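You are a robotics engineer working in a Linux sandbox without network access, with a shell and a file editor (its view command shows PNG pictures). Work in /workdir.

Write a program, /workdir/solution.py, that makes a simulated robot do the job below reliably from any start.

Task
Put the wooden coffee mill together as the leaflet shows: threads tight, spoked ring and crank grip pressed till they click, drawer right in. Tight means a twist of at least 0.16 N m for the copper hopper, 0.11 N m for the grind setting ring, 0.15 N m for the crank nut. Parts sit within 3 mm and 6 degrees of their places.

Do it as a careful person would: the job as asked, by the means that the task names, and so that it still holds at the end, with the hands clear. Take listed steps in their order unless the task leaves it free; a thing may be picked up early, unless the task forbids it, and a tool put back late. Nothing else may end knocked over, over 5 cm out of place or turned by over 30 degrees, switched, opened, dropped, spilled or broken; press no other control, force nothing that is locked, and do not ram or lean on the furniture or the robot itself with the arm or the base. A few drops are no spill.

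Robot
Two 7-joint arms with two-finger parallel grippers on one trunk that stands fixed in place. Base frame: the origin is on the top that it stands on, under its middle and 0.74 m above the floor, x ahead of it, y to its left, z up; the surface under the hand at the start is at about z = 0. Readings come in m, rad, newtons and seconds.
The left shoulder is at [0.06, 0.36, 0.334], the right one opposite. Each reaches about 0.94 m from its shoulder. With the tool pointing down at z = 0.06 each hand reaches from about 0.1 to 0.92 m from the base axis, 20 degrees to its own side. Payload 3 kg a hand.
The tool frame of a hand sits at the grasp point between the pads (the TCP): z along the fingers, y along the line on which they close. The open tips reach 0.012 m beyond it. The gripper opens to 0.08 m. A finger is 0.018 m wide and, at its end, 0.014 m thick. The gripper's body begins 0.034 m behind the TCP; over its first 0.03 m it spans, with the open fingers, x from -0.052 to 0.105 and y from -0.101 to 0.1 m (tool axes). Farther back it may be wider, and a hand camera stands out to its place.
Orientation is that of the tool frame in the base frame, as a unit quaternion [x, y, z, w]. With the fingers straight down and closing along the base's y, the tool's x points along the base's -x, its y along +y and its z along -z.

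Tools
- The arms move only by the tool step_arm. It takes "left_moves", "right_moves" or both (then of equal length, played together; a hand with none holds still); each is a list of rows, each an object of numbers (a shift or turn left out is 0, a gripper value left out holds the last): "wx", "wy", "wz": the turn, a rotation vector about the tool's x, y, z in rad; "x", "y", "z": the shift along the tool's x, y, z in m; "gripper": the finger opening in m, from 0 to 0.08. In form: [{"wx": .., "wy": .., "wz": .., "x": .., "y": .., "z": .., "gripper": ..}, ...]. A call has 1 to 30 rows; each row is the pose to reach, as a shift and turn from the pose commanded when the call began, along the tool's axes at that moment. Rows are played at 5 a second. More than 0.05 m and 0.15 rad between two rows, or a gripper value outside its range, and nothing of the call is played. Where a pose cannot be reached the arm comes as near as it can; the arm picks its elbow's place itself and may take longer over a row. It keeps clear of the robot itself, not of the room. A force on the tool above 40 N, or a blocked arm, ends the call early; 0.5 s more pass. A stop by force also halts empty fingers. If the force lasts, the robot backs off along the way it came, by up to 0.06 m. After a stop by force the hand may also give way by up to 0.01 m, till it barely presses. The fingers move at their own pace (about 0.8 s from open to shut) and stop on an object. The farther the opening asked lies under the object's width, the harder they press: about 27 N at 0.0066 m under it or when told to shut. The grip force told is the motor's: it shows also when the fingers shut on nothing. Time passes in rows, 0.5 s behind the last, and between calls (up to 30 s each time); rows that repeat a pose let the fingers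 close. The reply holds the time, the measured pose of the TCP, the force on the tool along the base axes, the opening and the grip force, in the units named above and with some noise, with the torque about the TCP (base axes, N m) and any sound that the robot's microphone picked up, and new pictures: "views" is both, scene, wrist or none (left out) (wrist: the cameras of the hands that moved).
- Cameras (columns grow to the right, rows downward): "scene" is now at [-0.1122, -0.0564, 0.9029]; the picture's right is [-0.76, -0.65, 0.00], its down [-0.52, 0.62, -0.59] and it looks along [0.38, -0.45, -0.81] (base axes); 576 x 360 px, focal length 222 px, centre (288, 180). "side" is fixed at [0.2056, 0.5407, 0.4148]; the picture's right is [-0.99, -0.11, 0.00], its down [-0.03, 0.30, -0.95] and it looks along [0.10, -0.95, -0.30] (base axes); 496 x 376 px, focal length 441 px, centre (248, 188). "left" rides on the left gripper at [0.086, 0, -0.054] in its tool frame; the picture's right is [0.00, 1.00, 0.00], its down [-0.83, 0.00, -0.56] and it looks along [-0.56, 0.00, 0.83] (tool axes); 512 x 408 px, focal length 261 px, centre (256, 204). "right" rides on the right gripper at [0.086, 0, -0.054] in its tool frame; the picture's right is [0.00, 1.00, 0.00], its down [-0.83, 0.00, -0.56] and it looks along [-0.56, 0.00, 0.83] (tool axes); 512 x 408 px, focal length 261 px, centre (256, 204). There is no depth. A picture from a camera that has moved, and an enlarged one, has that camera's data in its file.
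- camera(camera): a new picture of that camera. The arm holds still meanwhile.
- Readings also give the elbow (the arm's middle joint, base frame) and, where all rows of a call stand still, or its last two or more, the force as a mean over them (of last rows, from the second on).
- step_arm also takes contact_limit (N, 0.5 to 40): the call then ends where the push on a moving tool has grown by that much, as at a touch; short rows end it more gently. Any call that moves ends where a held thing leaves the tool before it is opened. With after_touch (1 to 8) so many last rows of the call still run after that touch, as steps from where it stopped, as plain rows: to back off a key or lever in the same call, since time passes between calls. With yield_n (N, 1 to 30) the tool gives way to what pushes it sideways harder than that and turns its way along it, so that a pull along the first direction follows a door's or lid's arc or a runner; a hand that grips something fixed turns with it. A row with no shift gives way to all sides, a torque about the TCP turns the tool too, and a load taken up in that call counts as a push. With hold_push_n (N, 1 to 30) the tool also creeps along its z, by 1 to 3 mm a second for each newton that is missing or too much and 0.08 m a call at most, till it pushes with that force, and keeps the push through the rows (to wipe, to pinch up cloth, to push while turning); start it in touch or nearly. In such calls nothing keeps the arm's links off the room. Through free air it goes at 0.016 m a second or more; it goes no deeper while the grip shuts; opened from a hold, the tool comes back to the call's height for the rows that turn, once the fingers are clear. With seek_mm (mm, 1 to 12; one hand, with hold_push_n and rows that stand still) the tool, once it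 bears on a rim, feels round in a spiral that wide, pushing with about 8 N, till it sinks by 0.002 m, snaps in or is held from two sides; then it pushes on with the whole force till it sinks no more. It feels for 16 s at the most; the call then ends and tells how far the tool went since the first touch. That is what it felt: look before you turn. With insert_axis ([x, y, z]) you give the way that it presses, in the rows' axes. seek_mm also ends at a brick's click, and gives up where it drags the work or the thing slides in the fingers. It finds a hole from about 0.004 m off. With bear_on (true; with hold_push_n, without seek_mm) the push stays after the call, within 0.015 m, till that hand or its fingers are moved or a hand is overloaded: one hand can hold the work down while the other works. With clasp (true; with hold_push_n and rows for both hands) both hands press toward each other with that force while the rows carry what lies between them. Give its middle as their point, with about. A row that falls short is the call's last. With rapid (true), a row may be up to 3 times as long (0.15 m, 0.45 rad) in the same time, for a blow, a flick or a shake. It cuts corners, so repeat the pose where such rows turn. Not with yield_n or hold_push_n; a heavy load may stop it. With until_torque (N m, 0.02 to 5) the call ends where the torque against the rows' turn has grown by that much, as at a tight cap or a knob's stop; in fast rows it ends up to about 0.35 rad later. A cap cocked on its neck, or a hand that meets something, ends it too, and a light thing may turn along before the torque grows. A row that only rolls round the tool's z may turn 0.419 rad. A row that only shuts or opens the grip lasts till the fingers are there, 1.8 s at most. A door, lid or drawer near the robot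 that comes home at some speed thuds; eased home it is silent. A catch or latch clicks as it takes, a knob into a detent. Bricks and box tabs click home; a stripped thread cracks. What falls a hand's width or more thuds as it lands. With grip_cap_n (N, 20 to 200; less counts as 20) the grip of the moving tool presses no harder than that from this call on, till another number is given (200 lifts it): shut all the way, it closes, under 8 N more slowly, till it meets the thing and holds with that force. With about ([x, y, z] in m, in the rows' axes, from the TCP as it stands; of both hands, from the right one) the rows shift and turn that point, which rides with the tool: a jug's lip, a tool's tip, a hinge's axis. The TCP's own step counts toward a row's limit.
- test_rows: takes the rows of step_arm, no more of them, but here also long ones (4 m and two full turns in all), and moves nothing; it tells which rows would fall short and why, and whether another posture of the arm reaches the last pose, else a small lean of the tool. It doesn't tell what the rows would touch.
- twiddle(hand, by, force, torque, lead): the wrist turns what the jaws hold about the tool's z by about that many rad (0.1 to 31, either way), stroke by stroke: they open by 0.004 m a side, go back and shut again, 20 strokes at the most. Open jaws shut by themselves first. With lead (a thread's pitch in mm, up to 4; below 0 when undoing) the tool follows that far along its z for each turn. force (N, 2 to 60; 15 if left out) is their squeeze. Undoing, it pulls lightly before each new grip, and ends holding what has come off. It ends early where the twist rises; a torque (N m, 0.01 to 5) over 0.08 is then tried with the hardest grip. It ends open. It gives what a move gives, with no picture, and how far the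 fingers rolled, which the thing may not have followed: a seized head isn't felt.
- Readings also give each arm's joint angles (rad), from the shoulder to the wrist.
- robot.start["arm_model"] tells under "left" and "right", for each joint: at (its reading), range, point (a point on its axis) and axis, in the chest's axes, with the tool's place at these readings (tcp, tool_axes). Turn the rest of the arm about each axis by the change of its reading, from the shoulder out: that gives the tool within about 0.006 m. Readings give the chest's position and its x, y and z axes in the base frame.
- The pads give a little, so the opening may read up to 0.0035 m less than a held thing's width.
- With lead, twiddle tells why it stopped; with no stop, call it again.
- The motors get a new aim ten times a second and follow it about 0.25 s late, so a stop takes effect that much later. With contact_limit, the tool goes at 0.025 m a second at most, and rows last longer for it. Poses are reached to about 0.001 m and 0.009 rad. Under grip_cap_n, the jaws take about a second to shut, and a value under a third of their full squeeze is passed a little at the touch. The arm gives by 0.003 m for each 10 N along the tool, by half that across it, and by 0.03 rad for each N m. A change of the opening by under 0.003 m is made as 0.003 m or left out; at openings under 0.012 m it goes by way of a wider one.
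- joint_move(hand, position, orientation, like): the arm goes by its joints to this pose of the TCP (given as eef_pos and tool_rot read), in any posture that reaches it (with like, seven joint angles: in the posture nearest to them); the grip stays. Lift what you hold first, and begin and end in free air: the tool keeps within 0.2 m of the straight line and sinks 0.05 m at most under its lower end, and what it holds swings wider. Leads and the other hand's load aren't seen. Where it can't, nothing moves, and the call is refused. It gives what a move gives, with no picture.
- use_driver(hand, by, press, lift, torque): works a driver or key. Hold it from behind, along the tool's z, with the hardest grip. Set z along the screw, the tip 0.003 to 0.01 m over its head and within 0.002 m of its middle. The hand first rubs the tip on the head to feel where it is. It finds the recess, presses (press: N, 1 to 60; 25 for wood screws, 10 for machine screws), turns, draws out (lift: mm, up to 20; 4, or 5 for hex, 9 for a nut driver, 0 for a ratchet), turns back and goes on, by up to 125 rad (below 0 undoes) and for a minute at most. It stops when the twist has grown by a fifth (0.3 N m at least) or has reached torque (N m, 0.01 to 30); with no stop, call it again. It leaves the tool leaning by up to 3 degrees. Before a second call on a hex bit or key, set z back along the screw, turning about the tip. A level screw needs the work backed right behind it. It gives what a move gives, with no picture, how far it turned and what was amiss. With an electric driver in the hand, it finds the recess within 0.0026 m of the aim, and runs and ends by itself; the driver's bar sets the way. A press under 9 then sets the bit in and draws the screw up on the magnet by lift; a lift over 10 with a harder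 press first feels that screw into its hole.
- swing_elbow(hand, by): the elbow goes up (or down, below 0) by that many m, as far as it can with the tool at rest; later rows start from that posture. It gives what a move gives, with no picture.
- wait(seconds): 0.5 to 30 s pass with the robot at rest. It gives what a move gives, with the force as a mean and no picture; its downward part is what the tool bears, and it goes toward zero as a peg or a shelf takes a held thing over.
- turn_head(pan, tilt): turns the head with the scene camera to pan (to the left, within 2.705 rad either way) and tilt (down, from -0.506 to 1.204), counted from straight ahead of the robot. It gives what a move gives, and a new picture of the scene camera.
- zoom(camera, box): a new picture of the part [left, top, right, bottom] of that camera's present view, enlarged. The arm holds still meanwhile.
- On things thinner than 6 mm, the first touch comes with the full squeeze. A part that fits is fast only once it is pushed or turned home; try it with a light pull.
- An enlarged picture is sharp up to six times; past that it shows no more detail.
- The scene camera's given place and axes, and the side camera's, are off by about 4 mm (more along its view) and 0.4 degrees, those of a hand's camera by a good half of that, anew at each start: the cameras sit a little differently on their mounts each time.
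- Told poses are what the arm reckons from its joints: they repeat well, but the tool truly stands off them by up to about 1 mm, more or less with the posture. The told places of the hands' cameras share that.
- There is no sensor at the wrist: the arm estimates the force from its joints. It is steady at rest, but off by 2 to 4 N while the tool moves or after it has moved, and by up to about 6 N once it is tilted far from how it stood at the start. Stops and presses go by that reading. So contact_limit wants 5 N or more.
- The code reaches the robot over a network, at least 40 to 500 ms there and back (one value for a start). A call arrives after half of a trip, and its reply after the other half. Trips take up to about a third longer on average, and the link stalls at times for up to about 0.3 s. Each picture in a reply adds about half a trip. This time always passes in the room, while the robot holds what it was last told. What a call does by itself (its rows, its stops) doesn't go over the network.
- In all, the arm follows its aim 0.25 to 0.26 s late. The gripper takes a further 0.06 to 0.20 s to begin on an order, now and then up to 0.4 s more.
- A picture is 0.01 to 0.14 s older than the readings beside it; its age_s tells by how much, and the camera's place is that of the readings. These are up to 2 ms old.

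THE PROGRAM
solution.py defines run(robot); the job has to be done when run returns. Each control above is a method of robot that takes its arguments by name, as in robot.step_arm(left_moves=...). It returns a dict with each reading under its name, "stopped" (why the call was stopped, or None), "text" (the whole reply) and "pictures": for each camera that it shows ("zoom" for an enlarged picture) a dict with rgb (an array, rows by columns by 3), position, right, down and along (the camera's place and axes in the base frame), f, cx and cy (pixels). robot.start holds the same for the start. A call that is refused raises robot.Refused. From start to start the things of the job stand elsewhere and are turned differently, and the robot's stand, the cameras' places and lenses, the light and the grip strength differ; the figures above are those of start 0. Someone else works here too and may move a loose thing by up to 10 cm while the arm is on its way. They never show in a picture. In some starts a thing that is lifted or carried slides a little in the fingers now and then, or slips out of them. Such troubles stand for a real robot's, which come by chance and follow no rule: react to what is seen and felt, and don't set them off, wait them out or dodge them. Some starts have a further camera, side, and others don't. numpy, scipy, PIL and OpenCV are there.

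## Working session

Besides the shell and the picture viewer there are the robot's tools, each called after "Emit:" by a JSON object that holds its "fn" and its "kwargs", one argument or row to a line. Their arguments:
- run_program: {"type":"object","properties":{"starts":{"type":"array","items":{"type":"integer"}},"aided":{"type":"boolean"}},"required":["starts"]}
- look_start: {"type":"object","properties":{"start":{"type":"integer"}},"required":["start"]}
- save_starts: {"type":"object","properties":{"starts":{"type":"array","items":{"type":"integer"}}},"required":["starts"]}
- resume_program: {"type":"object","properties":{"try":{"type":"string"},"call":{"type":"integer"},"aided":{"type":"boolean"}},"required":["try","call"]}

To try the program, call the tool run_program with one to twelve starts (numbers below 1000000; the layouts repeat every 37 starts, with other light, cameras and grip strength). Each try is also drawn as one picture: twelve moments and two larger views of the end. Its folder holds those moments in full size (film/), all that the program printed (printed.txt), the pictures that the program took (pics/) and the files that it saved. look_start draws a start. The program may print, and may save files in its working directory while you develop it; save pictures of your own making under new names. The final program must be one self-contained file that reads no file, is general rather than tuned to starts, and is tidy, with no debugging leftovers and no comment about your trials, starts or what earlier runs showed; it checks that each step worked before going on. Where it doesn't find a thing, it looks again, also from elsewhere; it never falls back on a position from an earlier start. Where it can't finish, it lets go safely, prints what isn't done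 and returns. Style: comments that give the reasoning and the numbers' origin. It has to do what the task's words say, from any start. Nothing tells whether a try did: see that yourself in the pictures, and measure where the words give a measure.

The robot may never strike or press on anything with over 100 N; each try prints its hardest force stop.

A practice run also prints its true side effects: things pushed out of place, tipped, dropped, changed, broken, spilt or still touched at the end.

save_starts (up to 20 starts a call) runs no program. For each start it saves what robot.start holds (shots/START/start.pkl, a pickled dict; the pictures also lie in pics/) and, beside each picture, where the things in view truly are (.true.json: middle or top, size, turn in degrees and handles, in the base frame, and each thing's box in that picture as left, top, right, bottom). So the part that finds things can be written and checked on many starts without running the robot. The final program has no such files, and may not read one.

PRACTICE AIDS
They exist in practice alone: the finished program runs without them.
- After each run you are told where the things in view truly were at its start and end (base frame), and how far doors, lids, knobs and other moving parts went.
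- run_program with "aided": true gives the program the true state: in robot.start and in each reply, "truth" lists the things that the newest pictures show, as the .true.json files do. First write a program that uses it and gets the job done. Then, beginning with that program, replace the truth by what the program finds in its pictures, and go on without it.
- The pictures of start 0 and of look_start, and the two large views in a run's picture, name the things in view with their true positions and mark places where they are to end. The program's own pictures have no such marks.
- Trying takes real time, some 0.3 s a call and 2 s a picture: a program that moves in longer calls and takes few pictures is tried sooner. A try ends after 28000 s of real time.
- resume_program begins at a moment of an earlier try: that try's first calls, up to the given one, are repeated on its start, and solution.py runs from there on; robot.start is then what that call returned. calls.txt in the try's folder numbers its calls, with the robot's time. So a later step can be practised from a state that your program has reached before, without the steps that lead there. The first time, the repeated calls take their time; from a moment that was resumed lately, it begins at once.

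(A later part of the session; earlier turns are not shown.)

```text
...........................................................................................................................................................................................................................................................................................................................................................................................................................................................................................................................................................................................................................................................................................................................................................................................................................................................................................................................................................................................................................................................................................................................................................................................................................................................................................................................................................................................................................................................................................................................................................................................................................................................................................................................................................................................................................................................................................................................................................................................................................................................................................................................................................................................................................................................................................................................................................................................................................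.....................................................................

start 2: the program ran to its end; ended at 1146 s after 426 calls; force stops 0; side effects: none; picture: runs/044_start2/film.png
truly, at the start (base frame, m): wooden coffee mill middle [0.427, -0.321, 0.04], turned -94.0 degrees; grounds drawer middle [0.208, -0.535, 0.022], turned 137.0 degrees; ring burr middle [0.209, -0.368, 0.01], turned 57.0 degrees; burr shaft middle [0.394, -0.45, 0.066], turned -99.0 degrees; bronze bush middle [0.483, -0.431, 0.012], turned 82.0 degrees; crank spacer middle [0.362, -0.218, 0.004], turned 109.0 degrees; mill crank middle [0.202, -0.235, 0.012], turned 139.0 degrees; copper hopper middle [0.451, -0.189, 0.028], turned -101.0 degrees; spoked bearing ring middle [0.43, -0.06, 0.01], turned 58.0 degrees; grind setting ring middle [0.287, -0.208, 0.01], turned -37.0 degrees; crank nut middle [0.34, -0.065, 0.009], turned -110.0 degrees; crank grip middle [0.248, -0.11, 0.014], turned 8.0 degrees; leaflet middle [0.622, -0.29, 0.133], turned -89.0 degrees; mesh filter middle [0.44, 0.05, 0.032], turned -90.0 degrees; shaft holder middle [0.389, -0.485, 0.014], turned -99.0 degrees; teal dripper middle [0.31, 0.039, 0.033], turned -90.0 degrees
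truly, at the end (base frame, m): wooden coffee mill middle [0.425, -0.348, 0.04], turned -4.0 degrees; grounds drawer middle [0.24, -0.505, 0.022], turned 141.0 degrees; ring burr middle [0.209, -0.368, 0.01], turned 57.0 degrees; burr shaft middle [0.394, -0.45, 0.066], turned -99.0 degrees; bronze bush middle [0.483, -0.431, 0.012], turned 82.0 degrees; crank spacer middle [0.362, -0.218, 0.004], turned 109.0 degrees; mill crank middle [0.202, -0.235, 0.012], turned 139.0 degrees; copper hopper middle [0.375, -0.631, 0.028], turned -101.0 degrees; spoked bearing ring middle [0.43, -0.06, 0.01], turned 58.0 degrees; grind setting ring middle [0.287, -0.208, 0.01], turned -37.0 degrees; crank nut middle [0.34, -0.065, 0.009], turned -110.0 degrees; crank grip middle [0.248, -0.11, 0.014], turned 8.0 degrees
grind setting ring, crank spacer, crank, crank nut, crank grip.
[417] END real 2678 cpu 542 MB 315
........................................................................................................................................................................................................................................................................................................................................................................................................................................................................................................................................................................................................................................................................................................................................................................................................................................................................................................................................................................................................................................................................................................................................................................................................................................................................................................................................................................................................................................................................................................................................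........................................................................................................................................................................................................................................................................................................................................................................................................................................................................................................................................................................................................................................................................................................................................................................................................................................................................................................................................................

start 9: the program ran to its end; ended at 1770 s after 675 calls; force stops 0; side effects: none; picture: runs/044_start9/film.png
truly, at the start (base frame, m): wooden coffee mill middle [0.42, -0.13, 0.04], turned -94.0 degrees; grounds drawer middle [0.29, -0.451, 0.022], turned -63.0 degrees; ring burr middle [0.31, -0.292, 0.01], turned -6.0 degrees; burr shaft middle [0.445, -0.338, 0.066], turned -82.0 degrees; bronze bush middle [0.318, -0.188, 0.012], turned 20.0 degrees; crank spacer middle [0.39, -0.019, 0.004], turned 94.0 degrees; mill crank middle [0.171, -0.072, 0.012], turned 155.0 degrees; copper hopper middle [0.189, -0.238, 0.028], turned 59.0 degrees; spoked bearing ring middle [0.435, 0.082, 0.01], turned 34.0 degrees; grind setting ring middle [0.285, -0.028, 0.01], turned -7.0 degrees; crank nut middle [0.268, -0.142, 0.009], turned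 59.0 degrees; crank grip middle [0.175, 0.021, 0.014], turned -139.0 degrees; shaft holder middle [0.45, -0.373, 0.014], turned -82.0 degrees; leaflet middle [0.618, -0.156, 0.133], turned -90.0 degrees; mesh filter middle [0.44, 0.2, 0.032], turned -90.0 degrees; teal dripper middle [0.31, 0.189, 0.033], turned -90.0 degrees
truly, at the end (base frame, m): wooden coffee mill middle [0.422, -0.13, 0.04], turned -98.0 degrees; grounds drawer middle [0.401, -0.127, 0.032], turned -98.0 degrees; ring burr middle [0.422, -0.131, 0.08], turned 56.0 degrees; burr shaft middle [0.422, -0.131, 0.121], turned 164.0 degrees; bronze bush middle [0.422, -0.13, 0.136], turned -79.0 degrees; crank spacer middle [0.422, -0.13, 0.156], turned 131.0 degrees; mill crank middle [0.417, -0.166, 0.173], turned -98.0 degrees; copper hopper middle [0.422, -0.13, 0.097], turned -151.0 degrees; spoked bearing ring middle [0.422, -0.13, 0.13], turned 157.0 degrees; grind setting ring middle [0.422, -0.13, 0.142], turned -124.0 degrees; crank nut middle [0.422, -0.131, 0.18], turned -109.0 degrees; crank grip middle [0.413, -0.202, 0.19], turned 7.0 degrees
yaw -97.9 tilt 0.3 share 0.94 
The coffee mill is put together.
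[667] END real 3179 cpu 386 MB 307
.............................................................................................................................................................................................................................................................................................................................................................................................................................................................................................................................................................................................................................................................................................................................................................................................................................................................................................................................................................................................................................................................................................................................................................................................................................................................................................................................................................................................................................................................................................................................................................................................................................................................................................................................................................................................................................................................................................................................................................................................................................................................................................................................................................................................................................................................................................................................................................................................................................................................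...................................

start 33: the program ran to its end; ended at 1332 s after 491 calls; force stops 0; side effects: none; picture: runs/044_start33/film.png
truly, at the start (base frame, m): wooden coffee mill middle [0.416, -0.233, 0.04], turned -89.0 degrees; grounds drawer middle [0.189, -0.219, 0.022], turned -53.0 degrees; ring burr middle [0.461, -0.523, 0.01], turned 35.0 degrees; burr shaft middle [0.383, -0.394, 0.066], turned -97.0 degrees; bronze bush middle [0.181, -0.348, 0.012], turned 177.0 degrees; crank spacer middle [0.427, -0.136, 0.004], turned -39.0 degrees; mill crank middle [0.279, -0.033, 0.012], turned -74.0 degrees; copper hopper middle [0.253, -0.392, 0.028], turned 176.0 degrees; spoked bearing ring middle [0.463, -0.06, 0.01], turned -127.0 degrees; grind setting ring middle [0.377, -0.099, 0.01], turned -85.0 degrees; crank nut middle [0.361, -0.014, 0.009], turned -46.0 degrees; crank grip middle [0.192, -0.045, 0.014], turned 63.0 degrees; leaflet middle [0.621, -0.194, 0.133], turned -91.0 degrees; shaft holder middle [0.379, -0.429, 0.014], turned -97.0 degrees; mesh filter middle [0.44, 0.15, 0.032], turned -90.0 degrees; teal dripper middle [0.31, 0.139, 0.033], turned -90.0 degrees
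truly, at the end (base frame, m): wooden coffee mill middle [0.416, -0.233, 0.04], turned -92.0 degrees; grounds drawer middle [0.395, -0.233, 0.032], turned -92.0 degrees; ring burr middle [0.416, -0.233, 0.08], turned 22.0 degrees; burr shaft middle [0.416, -0.233, 0.121], turned -11.0 degrees; bronze bush middle [0.416, -0.233, 0.136], turned -94.0 degrees; crank spacer middle [0.416, -0.233, 0.156], turned 8.0 degrees; mill crank middle [0.415, -0.269, 0.172], turned -92.0 degrees; copper hopper middle [0.416, -0.233, 0.097], turned 172.0 degrees; spoked bearing ring middle [0.416, -0.233, 0.13], turned -137.0 degrees; grind setting ring middle [0.416, -0.233, 0.142], turned 166.0 degrees; crank nut middle [0.416, -0.234, 0.18], turned -103.0 degrees; crank grip middle [0.414, -0.306, 0.189], turned -66.0 degrees
yaw -92.0 tilt 0.4 share 0.93 
The coffee mill is put together.
[485] END real 2515 cpu 305 MB 228
...............................................................................................................................................................................................................................................................................................................................................................................................................................................................................................................................................................................................................................................................................................................................................................................................................................................................................................................................................................................................................................................................................................................................................................................................................................................................................................................................................................................................................................................................................................................................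.................................................................................................................................................................................................................................................................................................................................................................................................................................................................................................................................................................................................................................................................................................................................................................................................................................................................................................................................................................
```

```bash
cd /workdir; cat dev/s.sh; tail -5 dev/mem.log; sort -k3 -n dev/mem.log | head -3; wc -l dev/src/*.py; for n in 5 36 2; do echo "=== $n"; wc -l runs/044_start$n/printed.txt; done
```

```text
#!/bin/sh
# short summary of a try: s.sh RUN_startN
f=/workdir/runs/$1/printed.txt
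grep -v '^\.\.\.\.' $f | grep -E "${2:-Trouble|Giving|Traceback|Error|=====|GAP|scan fit|heard|together|END|force on|blocked}" | sed -E 's/ +/ /g; s/\{[^}]*\}//; s/ T \[[^]]*\]//' | cut -c1-${3:-170}
   159 dev/src/10_geom.py
   124 dev/src/15_solids.py
   162 dev/src/20_parts.py
   400 dev/src/30_arm.py
   209 dev/src/40_vision.py
   122 dev/src/45_scan.py
   158 dev/src/50_cell.py
   243 dev/src/55_planning.py
   227 dev/src/60_handling.py
   256 dev/src/65_survey.py
   586 dev/src/70_job.py
  2646 total
=== 5
61 runs/044_start5/printed.txt
=== 36
130 runs/044_start36/printed.txt
=== 2
120 runs/044_start2/printed.txttail: cannot open 'dev/mem.log' for reading: No such file or directory
sort: cannot read: dev/mem.log: No such file or directory
```

```bash
cd /workdir; cat dev/src/70_job.py
```

```text
# --------------------------------------------------------------------------------------
# The job, in the leaflet's order. Places are given on the mill.
# --------------------------------------------------------------------------------------
SEATS = {model: pose(np.array(place) * MM) for model, place in {
    DRAWER: (0, -20, 10), BURR: (0, 0, 70), SHAFT: (0, 0, 58), HOPPER: (0, 0, 70), SPOKED: (0, 0, 120),
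    BUSH: (0, 0, 124.8), SETTING: (0, 0, 132), SPACER: (0, 0, 152), CRANK: (0, 0, 161),
    NUT: (0, 0, 171), GRIP: (72, 0, 171)}.items()}
# How far over its seat a part first meets something that guides it, and how far over it the
# part then comes to rest, on the start of its thread or on its catch (mm).
ENTRY = {BURR: 10, SHAFT: 12, HOPPER: 10, SPOKED: 5, BUSH: 47, SETTING: 8, SPACER: 20, CRANK: 22, NUT: 12, GRIP: 13}
RESTS = {HOPPER: 4.5, SPOKED: 1.6, SETTING: 4.5, NUT: 5.5, GRIP: 2}
PITCH = {HOPPER: 1.5 * MM, SETTING: 1.5 * MM, NUT: 0.8 * MM}
SEATED = 2 * MM      # the task allows 3; a picture tells a gap to about 1
STROKE, LAST_TURN = 2.0, 0.25        # rad
# Offsets (mm) for the tries after each look: along the camera's view, which is less sure, and across it.
PECKS = [[(0, 0), (0, 0)], [(0, 0), (0.9, 0), (-0.9, 0)], [(0, 0), (0, 0.8), (0, -0.8), (1.7, 0), (-1.7, 0)],
         [(0, 0), (0.9, 0.8), (-0.9, -0.8), (0.9, -0.8), (-0.9, 0.8)], [(0, 0), (2.5, 0), (-2.5, 0)],
         [(0, 0), (0, 1.6), (0, -1.6)]]
ATTEMPTS = 7
DROOP = swung(np.eye(4), np.array([0.009, 0, 0]), (0, 7 * DEG, 0))    # the crank, till its nut is tight


class Job(Finder):
    def on_mill(self, x, y, z):
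        return carry(self.cell.mill.frame, np.array([x, y, z]) * MM)

    def foot(self, arm):
        """Where the load's origin is on the mill."""
        return (inverse(self.cell.mill.frame) @ arm.tool @ arm.in_hand)[:3, 3]

    def note_fitted(self, thing, on_mill):
        self.cell.fitted[thing] = on_mill
        self.cell.set_mill(self.cell.mill.frame)

    def see_gap(self, thing, arm, axis, reach):
        """Looks how far a part on the mill still is from its seat, along an axis of the mill."""
        cell, model = self.cell, thing.model
        seated = pose(np.where(axis, SEATS[model][:3, 3], cell.fitted[thing][:3, 3]), cell.fitted[thing][:3, :3])
        frame, direction = cell.mill.frame @ seated, cell.mill.frame[:3, :3] @ axis
        picture = cell.look(arm, carry(frame, model.middle), model.size + 0.02)
        cell.screen(picture, [thing], arm)
        halfway = shifted(frame, 0.4 * reach * direction)
        start, _ = best_shift(picture, model, halfway, [direction], 0.6 * reach, 0.4 * MM)
        seen, share = fit(picture, model, start, cell.mill.frame, np.r_[np.where(axis, MM, 0.3 * MM), 0, 0, 0], MM)
        if share < GOOD_FIT:
            raise Trouble(f"the {thing} is not seen in its place")
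        gap = (seen - frame)[:3, 3] @ direction
        self.note_fitted(thing, shifted(seated, gap * np.array(axis) * (gap > SEATED)))
        return gap

    # ---- drawer ----
    def drawer_ways(self, grasp, mill=None):
        """Down in front of the opening, in till the fingers are near the mill, and up again."""
        mill = self.cell.mill.frame if mill is None else mill
        return [[mill @ pose(np.array(place) * MM) @ grasp
                 for place in ((0, -116, 90), (0, -116, 11.5), (0, -62, 11.5), (0, -62, 90))]]

    def turn_mill(self):
        """Slides the mill round by its collar where it opens towards something that stays."""
        cell, mill, drawer = self.cell, self.cell.mill, self.cell.things[DRAWER]
        for _ in range(10):
            start, options = mill.frame, []

            def lane(frame):
                mill.frame = frame
                found = cheapest(self.best_way(arm, self.drawer_ways(hold.tool), hold.opening, drawer,
                                               inverse(hold.tool), True)
                                 for arm in cell.arms for hold in HOLDS[DRAWER] if hold.cost < 0.5)
                mill.frame = start
                return found

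            if lane(start):
                return
            for yaw in np.array([25, -25, 45, -45, 65, -65, 90, -90]) * DEG:
                for shift in np.array([(0, 0, 0), (-20, 0, 0), (0, 20, 0), (0, -20, 0)]) * MM:
                    end = shifted(start @ upright(0, 0, 0, yaw), shift)
                    use = lane(end)
                    for arm, hold in itertools.product(cell.arms, HOLDS[MILL]) if use else []:
                        ways = [way_down(start @ hold.tool, LIFT) + way_down(end @ hold.tool, LIFT)[::-1]]
                        way = self.best_way(arm, ways, hold.opening, mill, inverse(hold.tool), True)
                        if way:
                            way.cost += use.cost + 2 * abs(yaw)
                            way.hold, way.in_hand, way.end, way.use = hold, inverse(hold.tool), end, use
                            options.append(way)
                    if options:
                        break
                if options:
                    break
            way = cheapest(options)
            if way is None:
                break
            if way.in_way:
                self.move(way.in_way[0], [way.room, way.use.room])
                continue
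            self.take(mill, way)
            way.arm.line(way.end @ way.hold.tool, 0.005)
            self.let_go(way.arm)
            way.arm.rise(LIFT)
            self.see_mill(way.arm)
        raise Trouble("there is no room in front of the mill for the drawer")

    def see_front(self, arms):
        return self.inspect(arms, yaw_of(self.cell.mill.frame) + np.array([90, 65, 115, 40, 140]) * DEG)

    def start_drawer(self, drawer):
        """Slides the drawer in as far as the fingers can go with it."""
        self.turn_mill()
        grasp = self.prepare(drawer, HOLDS[DRAWER], self.drawer_ways, self.cell.arms)
        arm, back = grasp.arm, (0, DRAWER.high[1], 0)
        self.see_front([arm])       # now, since the drawer in the hand hides the mill
        self.take(drawer, grasp)
        self.bring(arm, self.drawer_ways)
        self.see_load(arm)
        arm.line(self.drawer_ways(inverse(arm.in_hand))[0][1], 0.015)
        arm.line(arm.putting(back, self.on_mill(0, -57, 11.5)))
        if self.feel(arm, arm.putting(back, self.on_mill(0, -5.5, 11.5))) > 5 * MM:
            arm.line(arm.putting(back, self.on_mill(0, -60, 11.5)), 0.01)
            raise Trouble("the drawer caught on its way in")
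        self.let_go(arm)
        self.note_fitted(drawer, pose((0, -0.062, 0.010)))
        arm.rise(LIFT)

    def push_drawer(self, drawer):
        """Pushes the knob with shut fingers. The mill slides at 7 N, so this cannot force anything."""
        cell = self.cell

        def ways():
            # The pads' side is 9 mm from the TCP. At 38 mm the tips are level with the knob's middle.
            out = cell.fitted[drawer][1, 3] + DRAWER.low[1] - 0.02
            home = SEATS[DRAWER][1, 3] + DRAWER.low[1] - 0.009
            return [[cell.mill.frame @ pose(place, hand_rot(side * np.pi / 2, -side * pitch * DEG))
                     for place in ((0, out, 0.11), (0, out, 0.038), (0, home + 2 * MM, 0.038))]
                    for side in (1, -1) for pitch in (0, 10, 20)]

        way = cheapest(self.best_way(arm, ways(), 0, drawer) for arm in cell.arms)
        if way:
            self.see_front([way.arm])
            way = self.best_way(way.arm, ways(), 0, drawer)
        if way is None:
            raise Trouble("no hand reaches the drawer's knob")
        arm = way.arm
        self.go(way)
        self.feel(arm, way.tools[1])
        self.feel(arm, way.tools[2], 0.012)
        arm.line(way.tools[1], 0.02)
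        arm.back_off()
        self.note_fitted(drawer, SEATS[DRAWER])
        self.check_drawer(drawer)

    def check_drawer(self, drawer):
        arm = self.see_front(self.cell.arms)
        if self.see_gap(drawer, arm, (0, -1, 0), 0.045) > SEATED:
            raise Trouble("the drawer is not right in")

    # ---- parts that go on from above ----
    def make_room(self):
        """Takes parts out of tight places beside the mill while that is still low.

        It grows, and it may turn as the hopper gets tight; 74 mm is half of its body's diagonal."""
        cell = self.cell
        grown = [round_block(cell.mill.frame, 0.074, (0, 0.07)), round_block(cell.mill.frame, 0.03, (0, 0.19))]
        for thing in [thing for thing in cell.loose() if norm(thing.middle - cell.mill.middle) < 0.2]:
            with cell.avoiding(grown):
                free = any(self.best_grasp(arm, thing, thing.frame, hold, True)
                           for hold in all_holds(thing.model) for arm in cell.arms)
            if not free:
                self.move(thing, [])

    def seats(self, model):
        """The poses on the mill that a part may take."""
        if model is CRANK:
            # Any side of the square will do for now that leaves the left free for the stopping hand.
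            seats = [upright(0, 0, 0, self.square + k * np.pi / 2) @ SEATS[CRANK] for k in range(4)]
            return [seat for seat in seats if (self.cell.mill.frame @ seat)[1, 0] < 0.3]
        seat = SEATS[model]
        if model is GRIP:
            seat = upright(0, 0, 0, yaw_of(self.cell.fitted[self.cell.things[CRANK]])) @ seat
        return [seat @ upright(0, 0, 0, spin) for spin in YAWS]

    def rise_for(self, model):
        """From how far above its seat a part comes down: from over all that is on the mill."""
        return max(other.frame[2, 3] + other.model.height for other in self.cell.fitted) + 0.012 - SEATS[model][2, 3]

    def work_on(self, model, rise):
        """The ways down to a part's seat; the hopper needs room for a stroke there, too."""
        twist = STROKE if model is HOPPER else 0

        def work(grasp):
            places = [self.cell.mill.frame @ seat for seat in self.seats(model)]
            return [way_down(place @ grasp, rise) + [place @ upright(0, 0, 0, -twist) @ grasp] for place in places]
        return work

    @staticmethod
    def holds_on(model):
        """twiddle needs the tool along the thread, and only the pads' grooves keep burr and grip upright."""
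        return [hold for hold in HOLDS[model] if hold.lean < (1 if model in (BURR, SETTING, NUT, GRIP) else 56) * DEG]

    def arms_for(self, model):
        """Only the left hand has room to lie level at the crank, so the right one turns the nut."""
        return [self.cell.right] if model is NUT else self.cell.arms

    def see_guide(self, arm, seat):
        """Corrects a seat by a look at the shaft's tip or the crank's pin, which takes the load."""
        cell, model = self.cell, arm.load.model
        if SEATS[model][2, 3] < SEATS[BUSH][2, 3]:
            return seat
        guide, tip = (CRANK, (CRANK_LENGTH, 0, 0.015)) if model is GRIP else (SHAFT, (0, 0, 0.113))
        guide = cell.things[guide]
        picture = cell.look(arm, carry(guide.frame, tip), 0.035)
        cell.screen(picture, [guide], arm)
        start, _ = best_shift(picture, guide.model, guide.frame, np.eye(3)[:2], 3 * MM, 0.3 * MM)
        frame, share = fit(picture, guide.model, guide.frame, np.eye(4), [MM, MM, 0, 0, 0, 0], 0.6 * MM, start)
        if share < GOOD_FIT:
            if model is GRIP:       # the crank turns at the lightest touch
                raise Trouble("the crank's pin is not where it was")
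            return seat
        seat = shifted(seat, (frame - guide.frame)[:3, 3])
        if model is CRANK:      # a try that fails may turn the shaft
            square = pose(frame[:3, 3], seat[:3, :3])
            square, _ = best_turn(picture, SQUARE, square, frame[:3, 3], np.arange(-24, 25, 3) * DEG, MM, 0.2 * MM)
            seat = pose(seat[:3, 3], square[:3, :3])
        return seat

    def lower_on(self, thing):
        """Fetches a part and lowers it till it rests; the hand still holds it then."""
        cell, model = self.cell, thing.model
        rise = self.rise_for(model)
        work = self.work_on(model, rise)
        grasp = self.prepare(thing, self.holds_on(model), work, self.arms_for(model))
        self.take(thing, grasp)
        arm = grasp.arm
        way = self.bring(arm, work)
        planned = inverse(cell.mill.frame) @ way.tools[1] @ arm.in_hand
        rest, taken = SEATS[model][2, 3] + RESTS.get(model, 0) * MM, arm.in_hand
        for offsets in PECKS:
            self.see_load(arm)
            # Heights are known better from the grasp than from the picture, unless the part has slid.
            if abs((arm.tool @ (arm.in_hand - taken))[2, 3]) > 1.5 * MM:
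                taken = arm.in_hand
            self.see_mill(arm)
            seat = self.see_guide(arm, cell.mill.frame @ planned)
            on_mill = pose(planned[:3, 3], cell.mill.frame[:3, :3].T @ seat[:3, :3])
            above = shifted(seat @ inverse(arm.in_hand), rise * UP)
            if tilt_of(inverse(above) @ way.tools[0]) > 4 * DEG and not self.best_way(
                    arm, [way_down(seat @ inverse(arm.in_hand), rise)], arm.hold.opening, thing, arm.in_hand):
                raise Trouble(f"the {thing} has swung round in the fingers")
            arm.line(shifted(above, -5 * MM * UP))
            sideways, stuck = unit(arm.tool[:3, 1] * (1, 1, 0)), None
            # If it lands on a rim, it is lifted a little and tried a millimetre or two aside.
            for forward, aside in np.array(offsets) * MM:
                offset = forward * np.cross(sideways, UP) + aside * sideways
                if stuck and SEATS[BUSH][2, 3] < rest and stuck < rest + (ENTRY[model] - 2) * MM:
                    # It is on the shaft by now, where 5 N from the side lever the spoked ring out.
                    offset = unit(offset) * 0.6 * MM
                aim = np.r_[seat[:2, 3], rest - 4.5 * MM] + offset
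                if stuck:
                    arm.line(arm.putting((0, 0, 0), np.r_[aim[:2], stuck + 2.5 * MM]))
                if self.feel(arm, arm.putting((0, 0, 0), aim), 0.1 if stuck else (ENTRY[model] + 8.5) * MM) < 0.8 * MM:
                    raise Trouble(f"the {thing} met nothing where its seat should be")
                stuck = (arm.tool @ arm.in_hand)[2, 3]
                if (arm.tool @ taken)[2, 3] < rest + (2 if model in (SPOKED, SETTING) else 3) * MM:
                    self.note_fitted(thing, on_mill @ DROOP if model is CRANK else on_mill)
                    cell.open_catches += model in (SPOKED, GRIP)
                    return arm
            arm.line(above, 0.01)
        thing.failures.append((arm, arm.hold))
        raise Trouble(f"the {thing} does not go down to its place")

    def leave(self, arm):
        self.let_go(arm)
        self.cell.set_mill(self.cell.mill.frame)
        arm.rise(0.07, 0.02)

    def take_on_mill(self, thing, twist):
        """Takes hold of a part that is on the mill already, with room to screw it on by an angle."""
        cell, model = self.cell, thing.model
< truncated lines 279-280 >
...    def ways(hold):
            tools = [thing.frame @ upright(0, 0, 0, spin) @ hold.tool for spin in YAWS]
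            return [way_down(tool, 0.06) + [swung(tool, thing.middle, -twist * UP)] for tool in tools]

        for hold in self.holds_on(model):
            way = cheapest(self.best_way(arm, ways(hold), hold.opening, thing) for arm in self.arms_for(model))
            if way:
                arm, on_mill = way.arm, inverse(cell.mill.frame) @ way.tools[1]
                self.go(way)
                self.see_mill(arm)
                self.close_on(thing, arm, hold, cell.mill.frame @ on_mill)
                return arm
        raise Trouble(f"no hand reaches the {thing} on the mill")

    # ---- threads and catches ----
    def screw_by_strokes(self, arm):
        """Screws the hopper down with the leaning hand, which twiddle cannot do.

        The torque reading drifts as the arm moves, so a stop counts only if the next try
        ends at once, too."""
        axis, first = self.on_mill(0, 0, 100), arm.command

        def at(angle, before):
            sunk = min(PITCH[HOPPER] * (before + angle) / (2 * np.pi), RESTS[HOPPER] * MM)
            return shifted(swung(first, axis, -angle * UP), -sunk * UP)

        for done in np.arange(0, 5 * 2 * np.pi, STROKE):
            # The controller lets the elbow creep from stroke to stroke.
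            way, good = arm.follow(arm.joints, [at(a, done) for a in np.linspace(0, STROKE, 41)])
            if not good[0] or arm.link_gap(way, self.cell.blocks(), arm.other.joints, arm.width).min() < 5 * MM:
                raise Trouble("the arm has no room for another stroke")
            angle, last_stop = 0.0, -np.inf
            while angle < STROKE - 0.05:
                step = 0.02 if angle - last_stop < 0.15 else 0.1
                angles = np.arange(angle + step, STROKE + step / 2, step)[:20]
                stopped = arm.play([at(a, done) for a in angles], until_torque=0.3)["stopped"]
                angle = -rotvec_of(arm.tool[:3, :3] @ first[:3, :3].T)[2] if stopped else angles[-1]
                if stopped and angle - last_stop < 0.1:
                    return
                last_stop = angle if stopped else last_stop
            arm.fingers(arm.hold.opening)
            arm.play([at(a, done + STROKE - a) for a in np.linspace(STROKE, 0, 21)[1:]])
            arm.fingers(0)
        raise Trouble("the hopper does not get tight")

    def twiddle(self, arm, torque):
        """Runs a thread down. A call ends after a minute, and a stop counts only if the next try ends at once."""
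        model, rolled = arm.load.model, 0.0
        while rolled < (RESTS[model] * MM / PITCH[model] + 3) * 2 * np.pi:
            reply = self.cell.call("twiddle", hand=arm.side, by=31, force=15, torque=torque, lead=PITCH[model] / MM)
            arm.expect(arm.tool, True)
            rolled += max(reply["fingers rolled"], 2)
            if reply["stopped"] and reply["fingers rolled"] < 1.5:
                break
        # The torque reading is off by as much as the thread needs. A last turn with the hardest grip
        # does not go by it: the pads slip on the nut at 0.3 N m, the spoked ring in the hopper at 0.2.
        arm.fingers(arm.hold.opening)
        arm.line(arm.command @ upright(0, 0, 0, -LAST_TURN))
        arm.fingers(0, grip_cap_n=200)
        arm.play(between(arm.command, arm.command @ upright(0, 0, 0, LAST_TURN), 1, 0.03))

    def screw_on(self, thing):
        cell, model = self.cell, thing.model
        arm = self.take_on_mill(thing, STROKE * (model is HOPPER)) if thing in cell.fitted else self.lower_on(thing)
        if model is HOPPER:
            self.screw_by_strokes(arm)
        elif model is SETTING:
            self.twiddle(arm, 0.2)
        else:
            self.stop_crank(arm)
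            self.twiddle(arm, 0.25)
            arm.other.back_off()
            arm.other.park()
        self.leave(arm)
        if model is NUT:
            self.see_crank()
        arm = self.inspect([arm])
        if self.see_gap(thing, arm, (0, 0, 1), 0.008) > SEATED:
            raise Trouble(f"the {thing} is not screwed right down")

    def press(self, arm):
        """Pushes straight down till a catch clicks, or with all that the robot allows."""
        open_catches = self.cell.open_catches
        for _ in range(30):      # a stretched arm gives by nearly 1 mm for each newton, a stiff one by 0.3
            push = arm.reading("wrist_force")[2]
            step = 0.5 * MM if push < 26 else 0.25 * MM
            if (push > 34 or arm.play([shifted(arm.command, -step * k * UP) for k in range(1, 5)])["stopped"]
                    or self.cell.open_catches < open_catches):
                return
        raise Trouble("the fingers found nothing to press on")

    def press_ring(self):
        """Presses the spoked ring home with the finger tips, on its hub or on what sits on that."""
        cell = self.cell
        top, opening = next((cell.things[model], opening) for model, opening in
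                            ((SETTING, 0.031), (BUSH, 0.012), (SPOKED, 0.015)) if cell.things[model] in cell.fitted)

        def ways():
            tips = carry(top.frame, (0, 0, top.model.height + FINGER_TIP + 5 * MM))
            return [way_down(pose(tips, hand_rot(yaw)), 0.06) for yaw in YAWS]

        way = cheapest(self.best_way(arm, ways(), opening, top) for arm in cell.arms)
        if way is None:
            raise Trouble("no hand gets above the spoked ring")
        arm = way.arm
        self.go(way)
        arm.fingers(OPEN)
        self.see_mill(arm)
        arm.fingers(opening)
        tool = pose(ways()[0][1][:3, 3], way.tools[1][:3, :3])
        arm.line(shifted(tool, 0.045 * UP))
        try:
            if self.feel(arm, shifted(tool, -7 * MM * UP), 0.012) > 8 * MM:
                raise Trouble("the fingers met something above the spoked ring")
            self.press(arm)
        finally:
            arm.rise(0.06, 0.02)

    def close_catches(self):
        """Presses home what was put on or heard to spring open, and has not clicked since.

        The sound does not tell which catch it was, and a call reports one sound only. So a
        catch that stays silent under three full pushes, and is seen in its place, is closed."""
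        cell, ring, grip = self.cell, self.cell.things[SPOKED], self.cell.things[GRIP]
        for _ in range(3):
            if cell.open_catches and grip in cell.fitted:
                self.press_grip(grip)
            if cell.open_catches and ring in cell.fitted:
                self.press_ring()
        if cell.open_catches:
            arm = self.inspect(cell.arms)
            for thing in (ring, grip):
                if thing in cell.fitted and self.see_gap(thing, arm, (0, 0, 1), 0.008) > SEATED:
                    raise Trouble(f"the {thing} does not click home")
            print("A catch sits in its place and bears the full push, but its click was not heard.")
            cell.open_catches = 0

    # ---- crank ----
    def see_square(self):
        """Looks how the shaft's square stands; the shaft turns freely and has been brushed."""
        cell = self.cell
        arm = self.inspect(cell.arms)
        frame = cell.things[SHAFT].frame @ upright(0, 0, 0, -yaw_of(cell.fitted[cell.things[SHAFT]]))
        picture = cell.look(arm, carry(frame, SQUARE.middle), 0.03)
        cell.screen(picture, [], arm)
        frame, _ = best_turn(picture, SQUARE, frame, frame[:3, 3], np.arange(-45, 45, 3) * DEG, 1.5 * MM, 0.2 * MM)
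        self.square = yaw_of(inverse(cell.mill.frame) @ frame)

    def see_crank(self):
        """Looks which way the crank points under its tight nut; gives the angle from the leaflet's direction."""
        cell, crank, grip = self.cell, self.cell.things[CRANK], self.cell.things[GRIP]
        self.note_fitted(crank, upright(0, 0, 0, yaw_of(cell.fitted[crank])) @ SEATS[CRANK])
        arm = self.inspect(cell.arms)
        turning = [thing for thing in (crank, grip) if thing in cell.fitted]
        picture = cell.look(arm, self.on_mill(0, 0, 170), 0.18)
        cell.screen(picture, turning, arm)
        model = joined("crank", [(thing.model, inverse(crank.frame) @ thing.frame) for thing in turning])
        axis = self.on_mill(0, 0, 166)
        frame, _ = best_turn(picture, model, crank.frame, axis, np.arange(0, 360, 2.5) * DEG, 0, 2 * MM)
        frame, share = fit(picture, model, frame, pose(axis), [0.5 * MM] * 3 + [1 * DEG, 1 * DEG, 3 * DEG])
        if share < GOOD_FIT:
            raise Trouble("the crank is not seen on the shaft")
        change = upright(0, 0, 0, yaw_of(frame) - yaw_of(crank.frame))
        for thing in turning:
            self.note_fitted(thing, change @ cell.fitted[thing])
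        return yaw_of(cell.fitted[crank])

    def stop_crank(self, arm):
        """Holds the other hand's shut fingers into the crank's circle, level, under the turning hand.

        Without that, shaft and crank go round with the nut."""
        cell, helper = self.cell, arm.other
        crank = cell.things[CRANK].frame[:3, 0]
        ways = []
        for heading, pitch in itertools.product(YAWS, np.array([-90, -100, -80, 90, 100]) * DEG):
            rot = hand_rot(heading, pitch)
            inward = unit(rot[:, 2] * (1, 1, 0))
            if -inward @ crank < np.cos(30 * DEG):
                tool = pose(self.on_mill(0, 0, 163) - CRANK_LENGTH * inward, rot)
                ways.append([shifted(tool, -0.06 * inward), tool])
        sweep = norm(HAND_BALLS[:, :2]) + HAND_BALLS[:, 3]
        with cell.avoiding([round_block(pose(arm.tool[:3, 3]), sweep.max(), (0.027, 0.15))]):
            way = self.best_way(helper, ways, 0, other_joints=arm.joints)
            if way is None:
                raise Trouble("the other hand does not reach the crank")
            helper.fingers(0)
            helper.travel(way.posture)
        helper.way_in = way.tools
        self.feel(helper, way.tools[1])

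    def aim_crank(self, grip):
        """Turns the crank by its tight nut till it points as in the leaflet."""
        cell = self.cell
        for _ in range(8):      # the pads settle on the knurl, which turns it by a degree or two
            angle = self.see_crank()
            if abs(angle) < 1.2 * DEG:
                return
            arm = self.take_on_mill(cell.things[NUT], angle)
            arm.line(arm.command @ upright(0, 0, 0, angle))
            for thing in (cell.things[CRANK], grip):
                cell.fitted[thing] = upright(0, 0, 0, -angle) @ cell.fitted[thing]
            self.leave(arm)
        raise Trouble("the crank does not point as in the leaflet")

    def press_grip(self, grip):
        """Squeezes grip and crank between the fingers of a level hand.

        A push from above on the crank's end would lever the spoked ring out of its catch."""
        cell, crank = self.cell, self.cell.things[CRANK]
        top = GRIP.height + (CRANK.solids[0].half[2] * 2 + RESTS[GRIP] * MM / 2)
        opening = top + 0.018

        def way_in(rot):
            tool = pose(carry(crank.frame, (CRANK_LENGTH, 0, top / 2)), rot) @ pose((0, 0, -0.003))
            return [tool @ pose((0, 0, -0.06)), tool]

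        rots = [turn(2, yaw_of(crank.frame) + swing * DEG) @ turn(1, -np.pi / 2) @ turn(2, side * np.pi / 2)
                for swing in range(-80, 81, 20) for side in (1, -1)]
        way = cheapest(self.best_way(arm, [way_in(rot) for rot in rots], opening, grip) for arm in cell.arms)
        if way is None:
            raise Trouble("no hand lies level at the crank grip")
        arm = way.arm
        self.go(way)
        self.see_mill(arm)
        tool = way_in(way.tools[1][:3, :3])[1]
        if self.feel(arm, tool) > 2 * MM:
            raise Trouble("the hand met something on its way to the crank's end")
        arm.fingers(0, grip_cap_n=24)
        squeezed = arm.width
        arm.fingers(opening, grip_cap_n=200)
        arm.line(way.tools[0], 0.015)
        if squeezed < CRANK.height + 5 * MM:
            del cell.fitted[grip]
            grip.lose(grip.middle)
            raise Trouble("the crank grip is not on its pin")

    # ---- the whole job ----
    def put_on(self, thing):
        if thing in self.cell.fitted:
            return
        if thing.model is CRANK:
            self.see_square()
        arm = self.lower_on(thing)
        if thing.model is SPOKED:
            self.press(arm)
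        self.leave(arm)

    def put_on_grip(self, grip):
        self.put_on(grip)
        self.press_grip(grip)

    def steps(self, model):
        """What has to be done with a part. Each step can be taken up again after trouble."""
        if model is DRAWER:
            return [self.start_drawer, self.push_drawer, lambda _: self.make_room()]
        if model is GRIP:
            return [self.put_on_grip]
        return [self.screw_on if model in PITCH else self.put_on]

    def free_hands(self):
        """Lets go of everything where it is safe, and draws the hands back."""
        for arm in sorted(self.cell.arms, key=lambda arm: arm.load is not None):
            if arm.load in self.cell.fitted:
                self.leave(arm)
            elif arm.load:
                self.put_back(arm)
            arm.back_off()

    def persist(self, step, *arguments):
        """Does a step. After trouble it frees the hands, looks round and tries again."""
        for attempt in range(ATTEMPTS):
            try:
                if attempt:
                    self.free_hands()
                if attempt and step != self.survey:
                    (self.search_table if attempt % 2 else self.survey_again)()
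                    if self.cell.things[NUT] in self.cell.fitted:
                        with contextlib.suppress(Trouble):
                            self.see_crank()
                return step(*arguments)
            except (Trouble, self.cell.robot.Refused) as trouble:
                if attempt == ATTEMPTS - 1:
                    raise Trouble(trouble) from trouble
                print(f"Trouble: {trouble}. Trying again.")

    def run(self):
        cell, to_do = self.cell, list(SEATS)
        try:
            self.persist(self.survey)
            while to_do:
                for step in self.steps(to_do[0]):
                    self.persist(step, cell.things[to_do[0]])
                    self.persist(self.close_catches)
                to_do.pop(0)
            self.persist(self.aim_crank, cell.things[GRIP])
            self.persist(self.close_catches)
            print("The coffee mill is put together.")
        except Trouble as trouble:
            left = ", ".join(model.name for model in to_do) or "the crank's direction and the last checks"
            print(f"Giving up: {trouble}. Not done: {left}.")
        for last in (self.free_hands, cell.left.park, cell.right.park):
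            with contextlib.suppress(Trouble, cell.robot.Refused):
                last()


def run(robot):
    Job(Cell(robot)).run()
```

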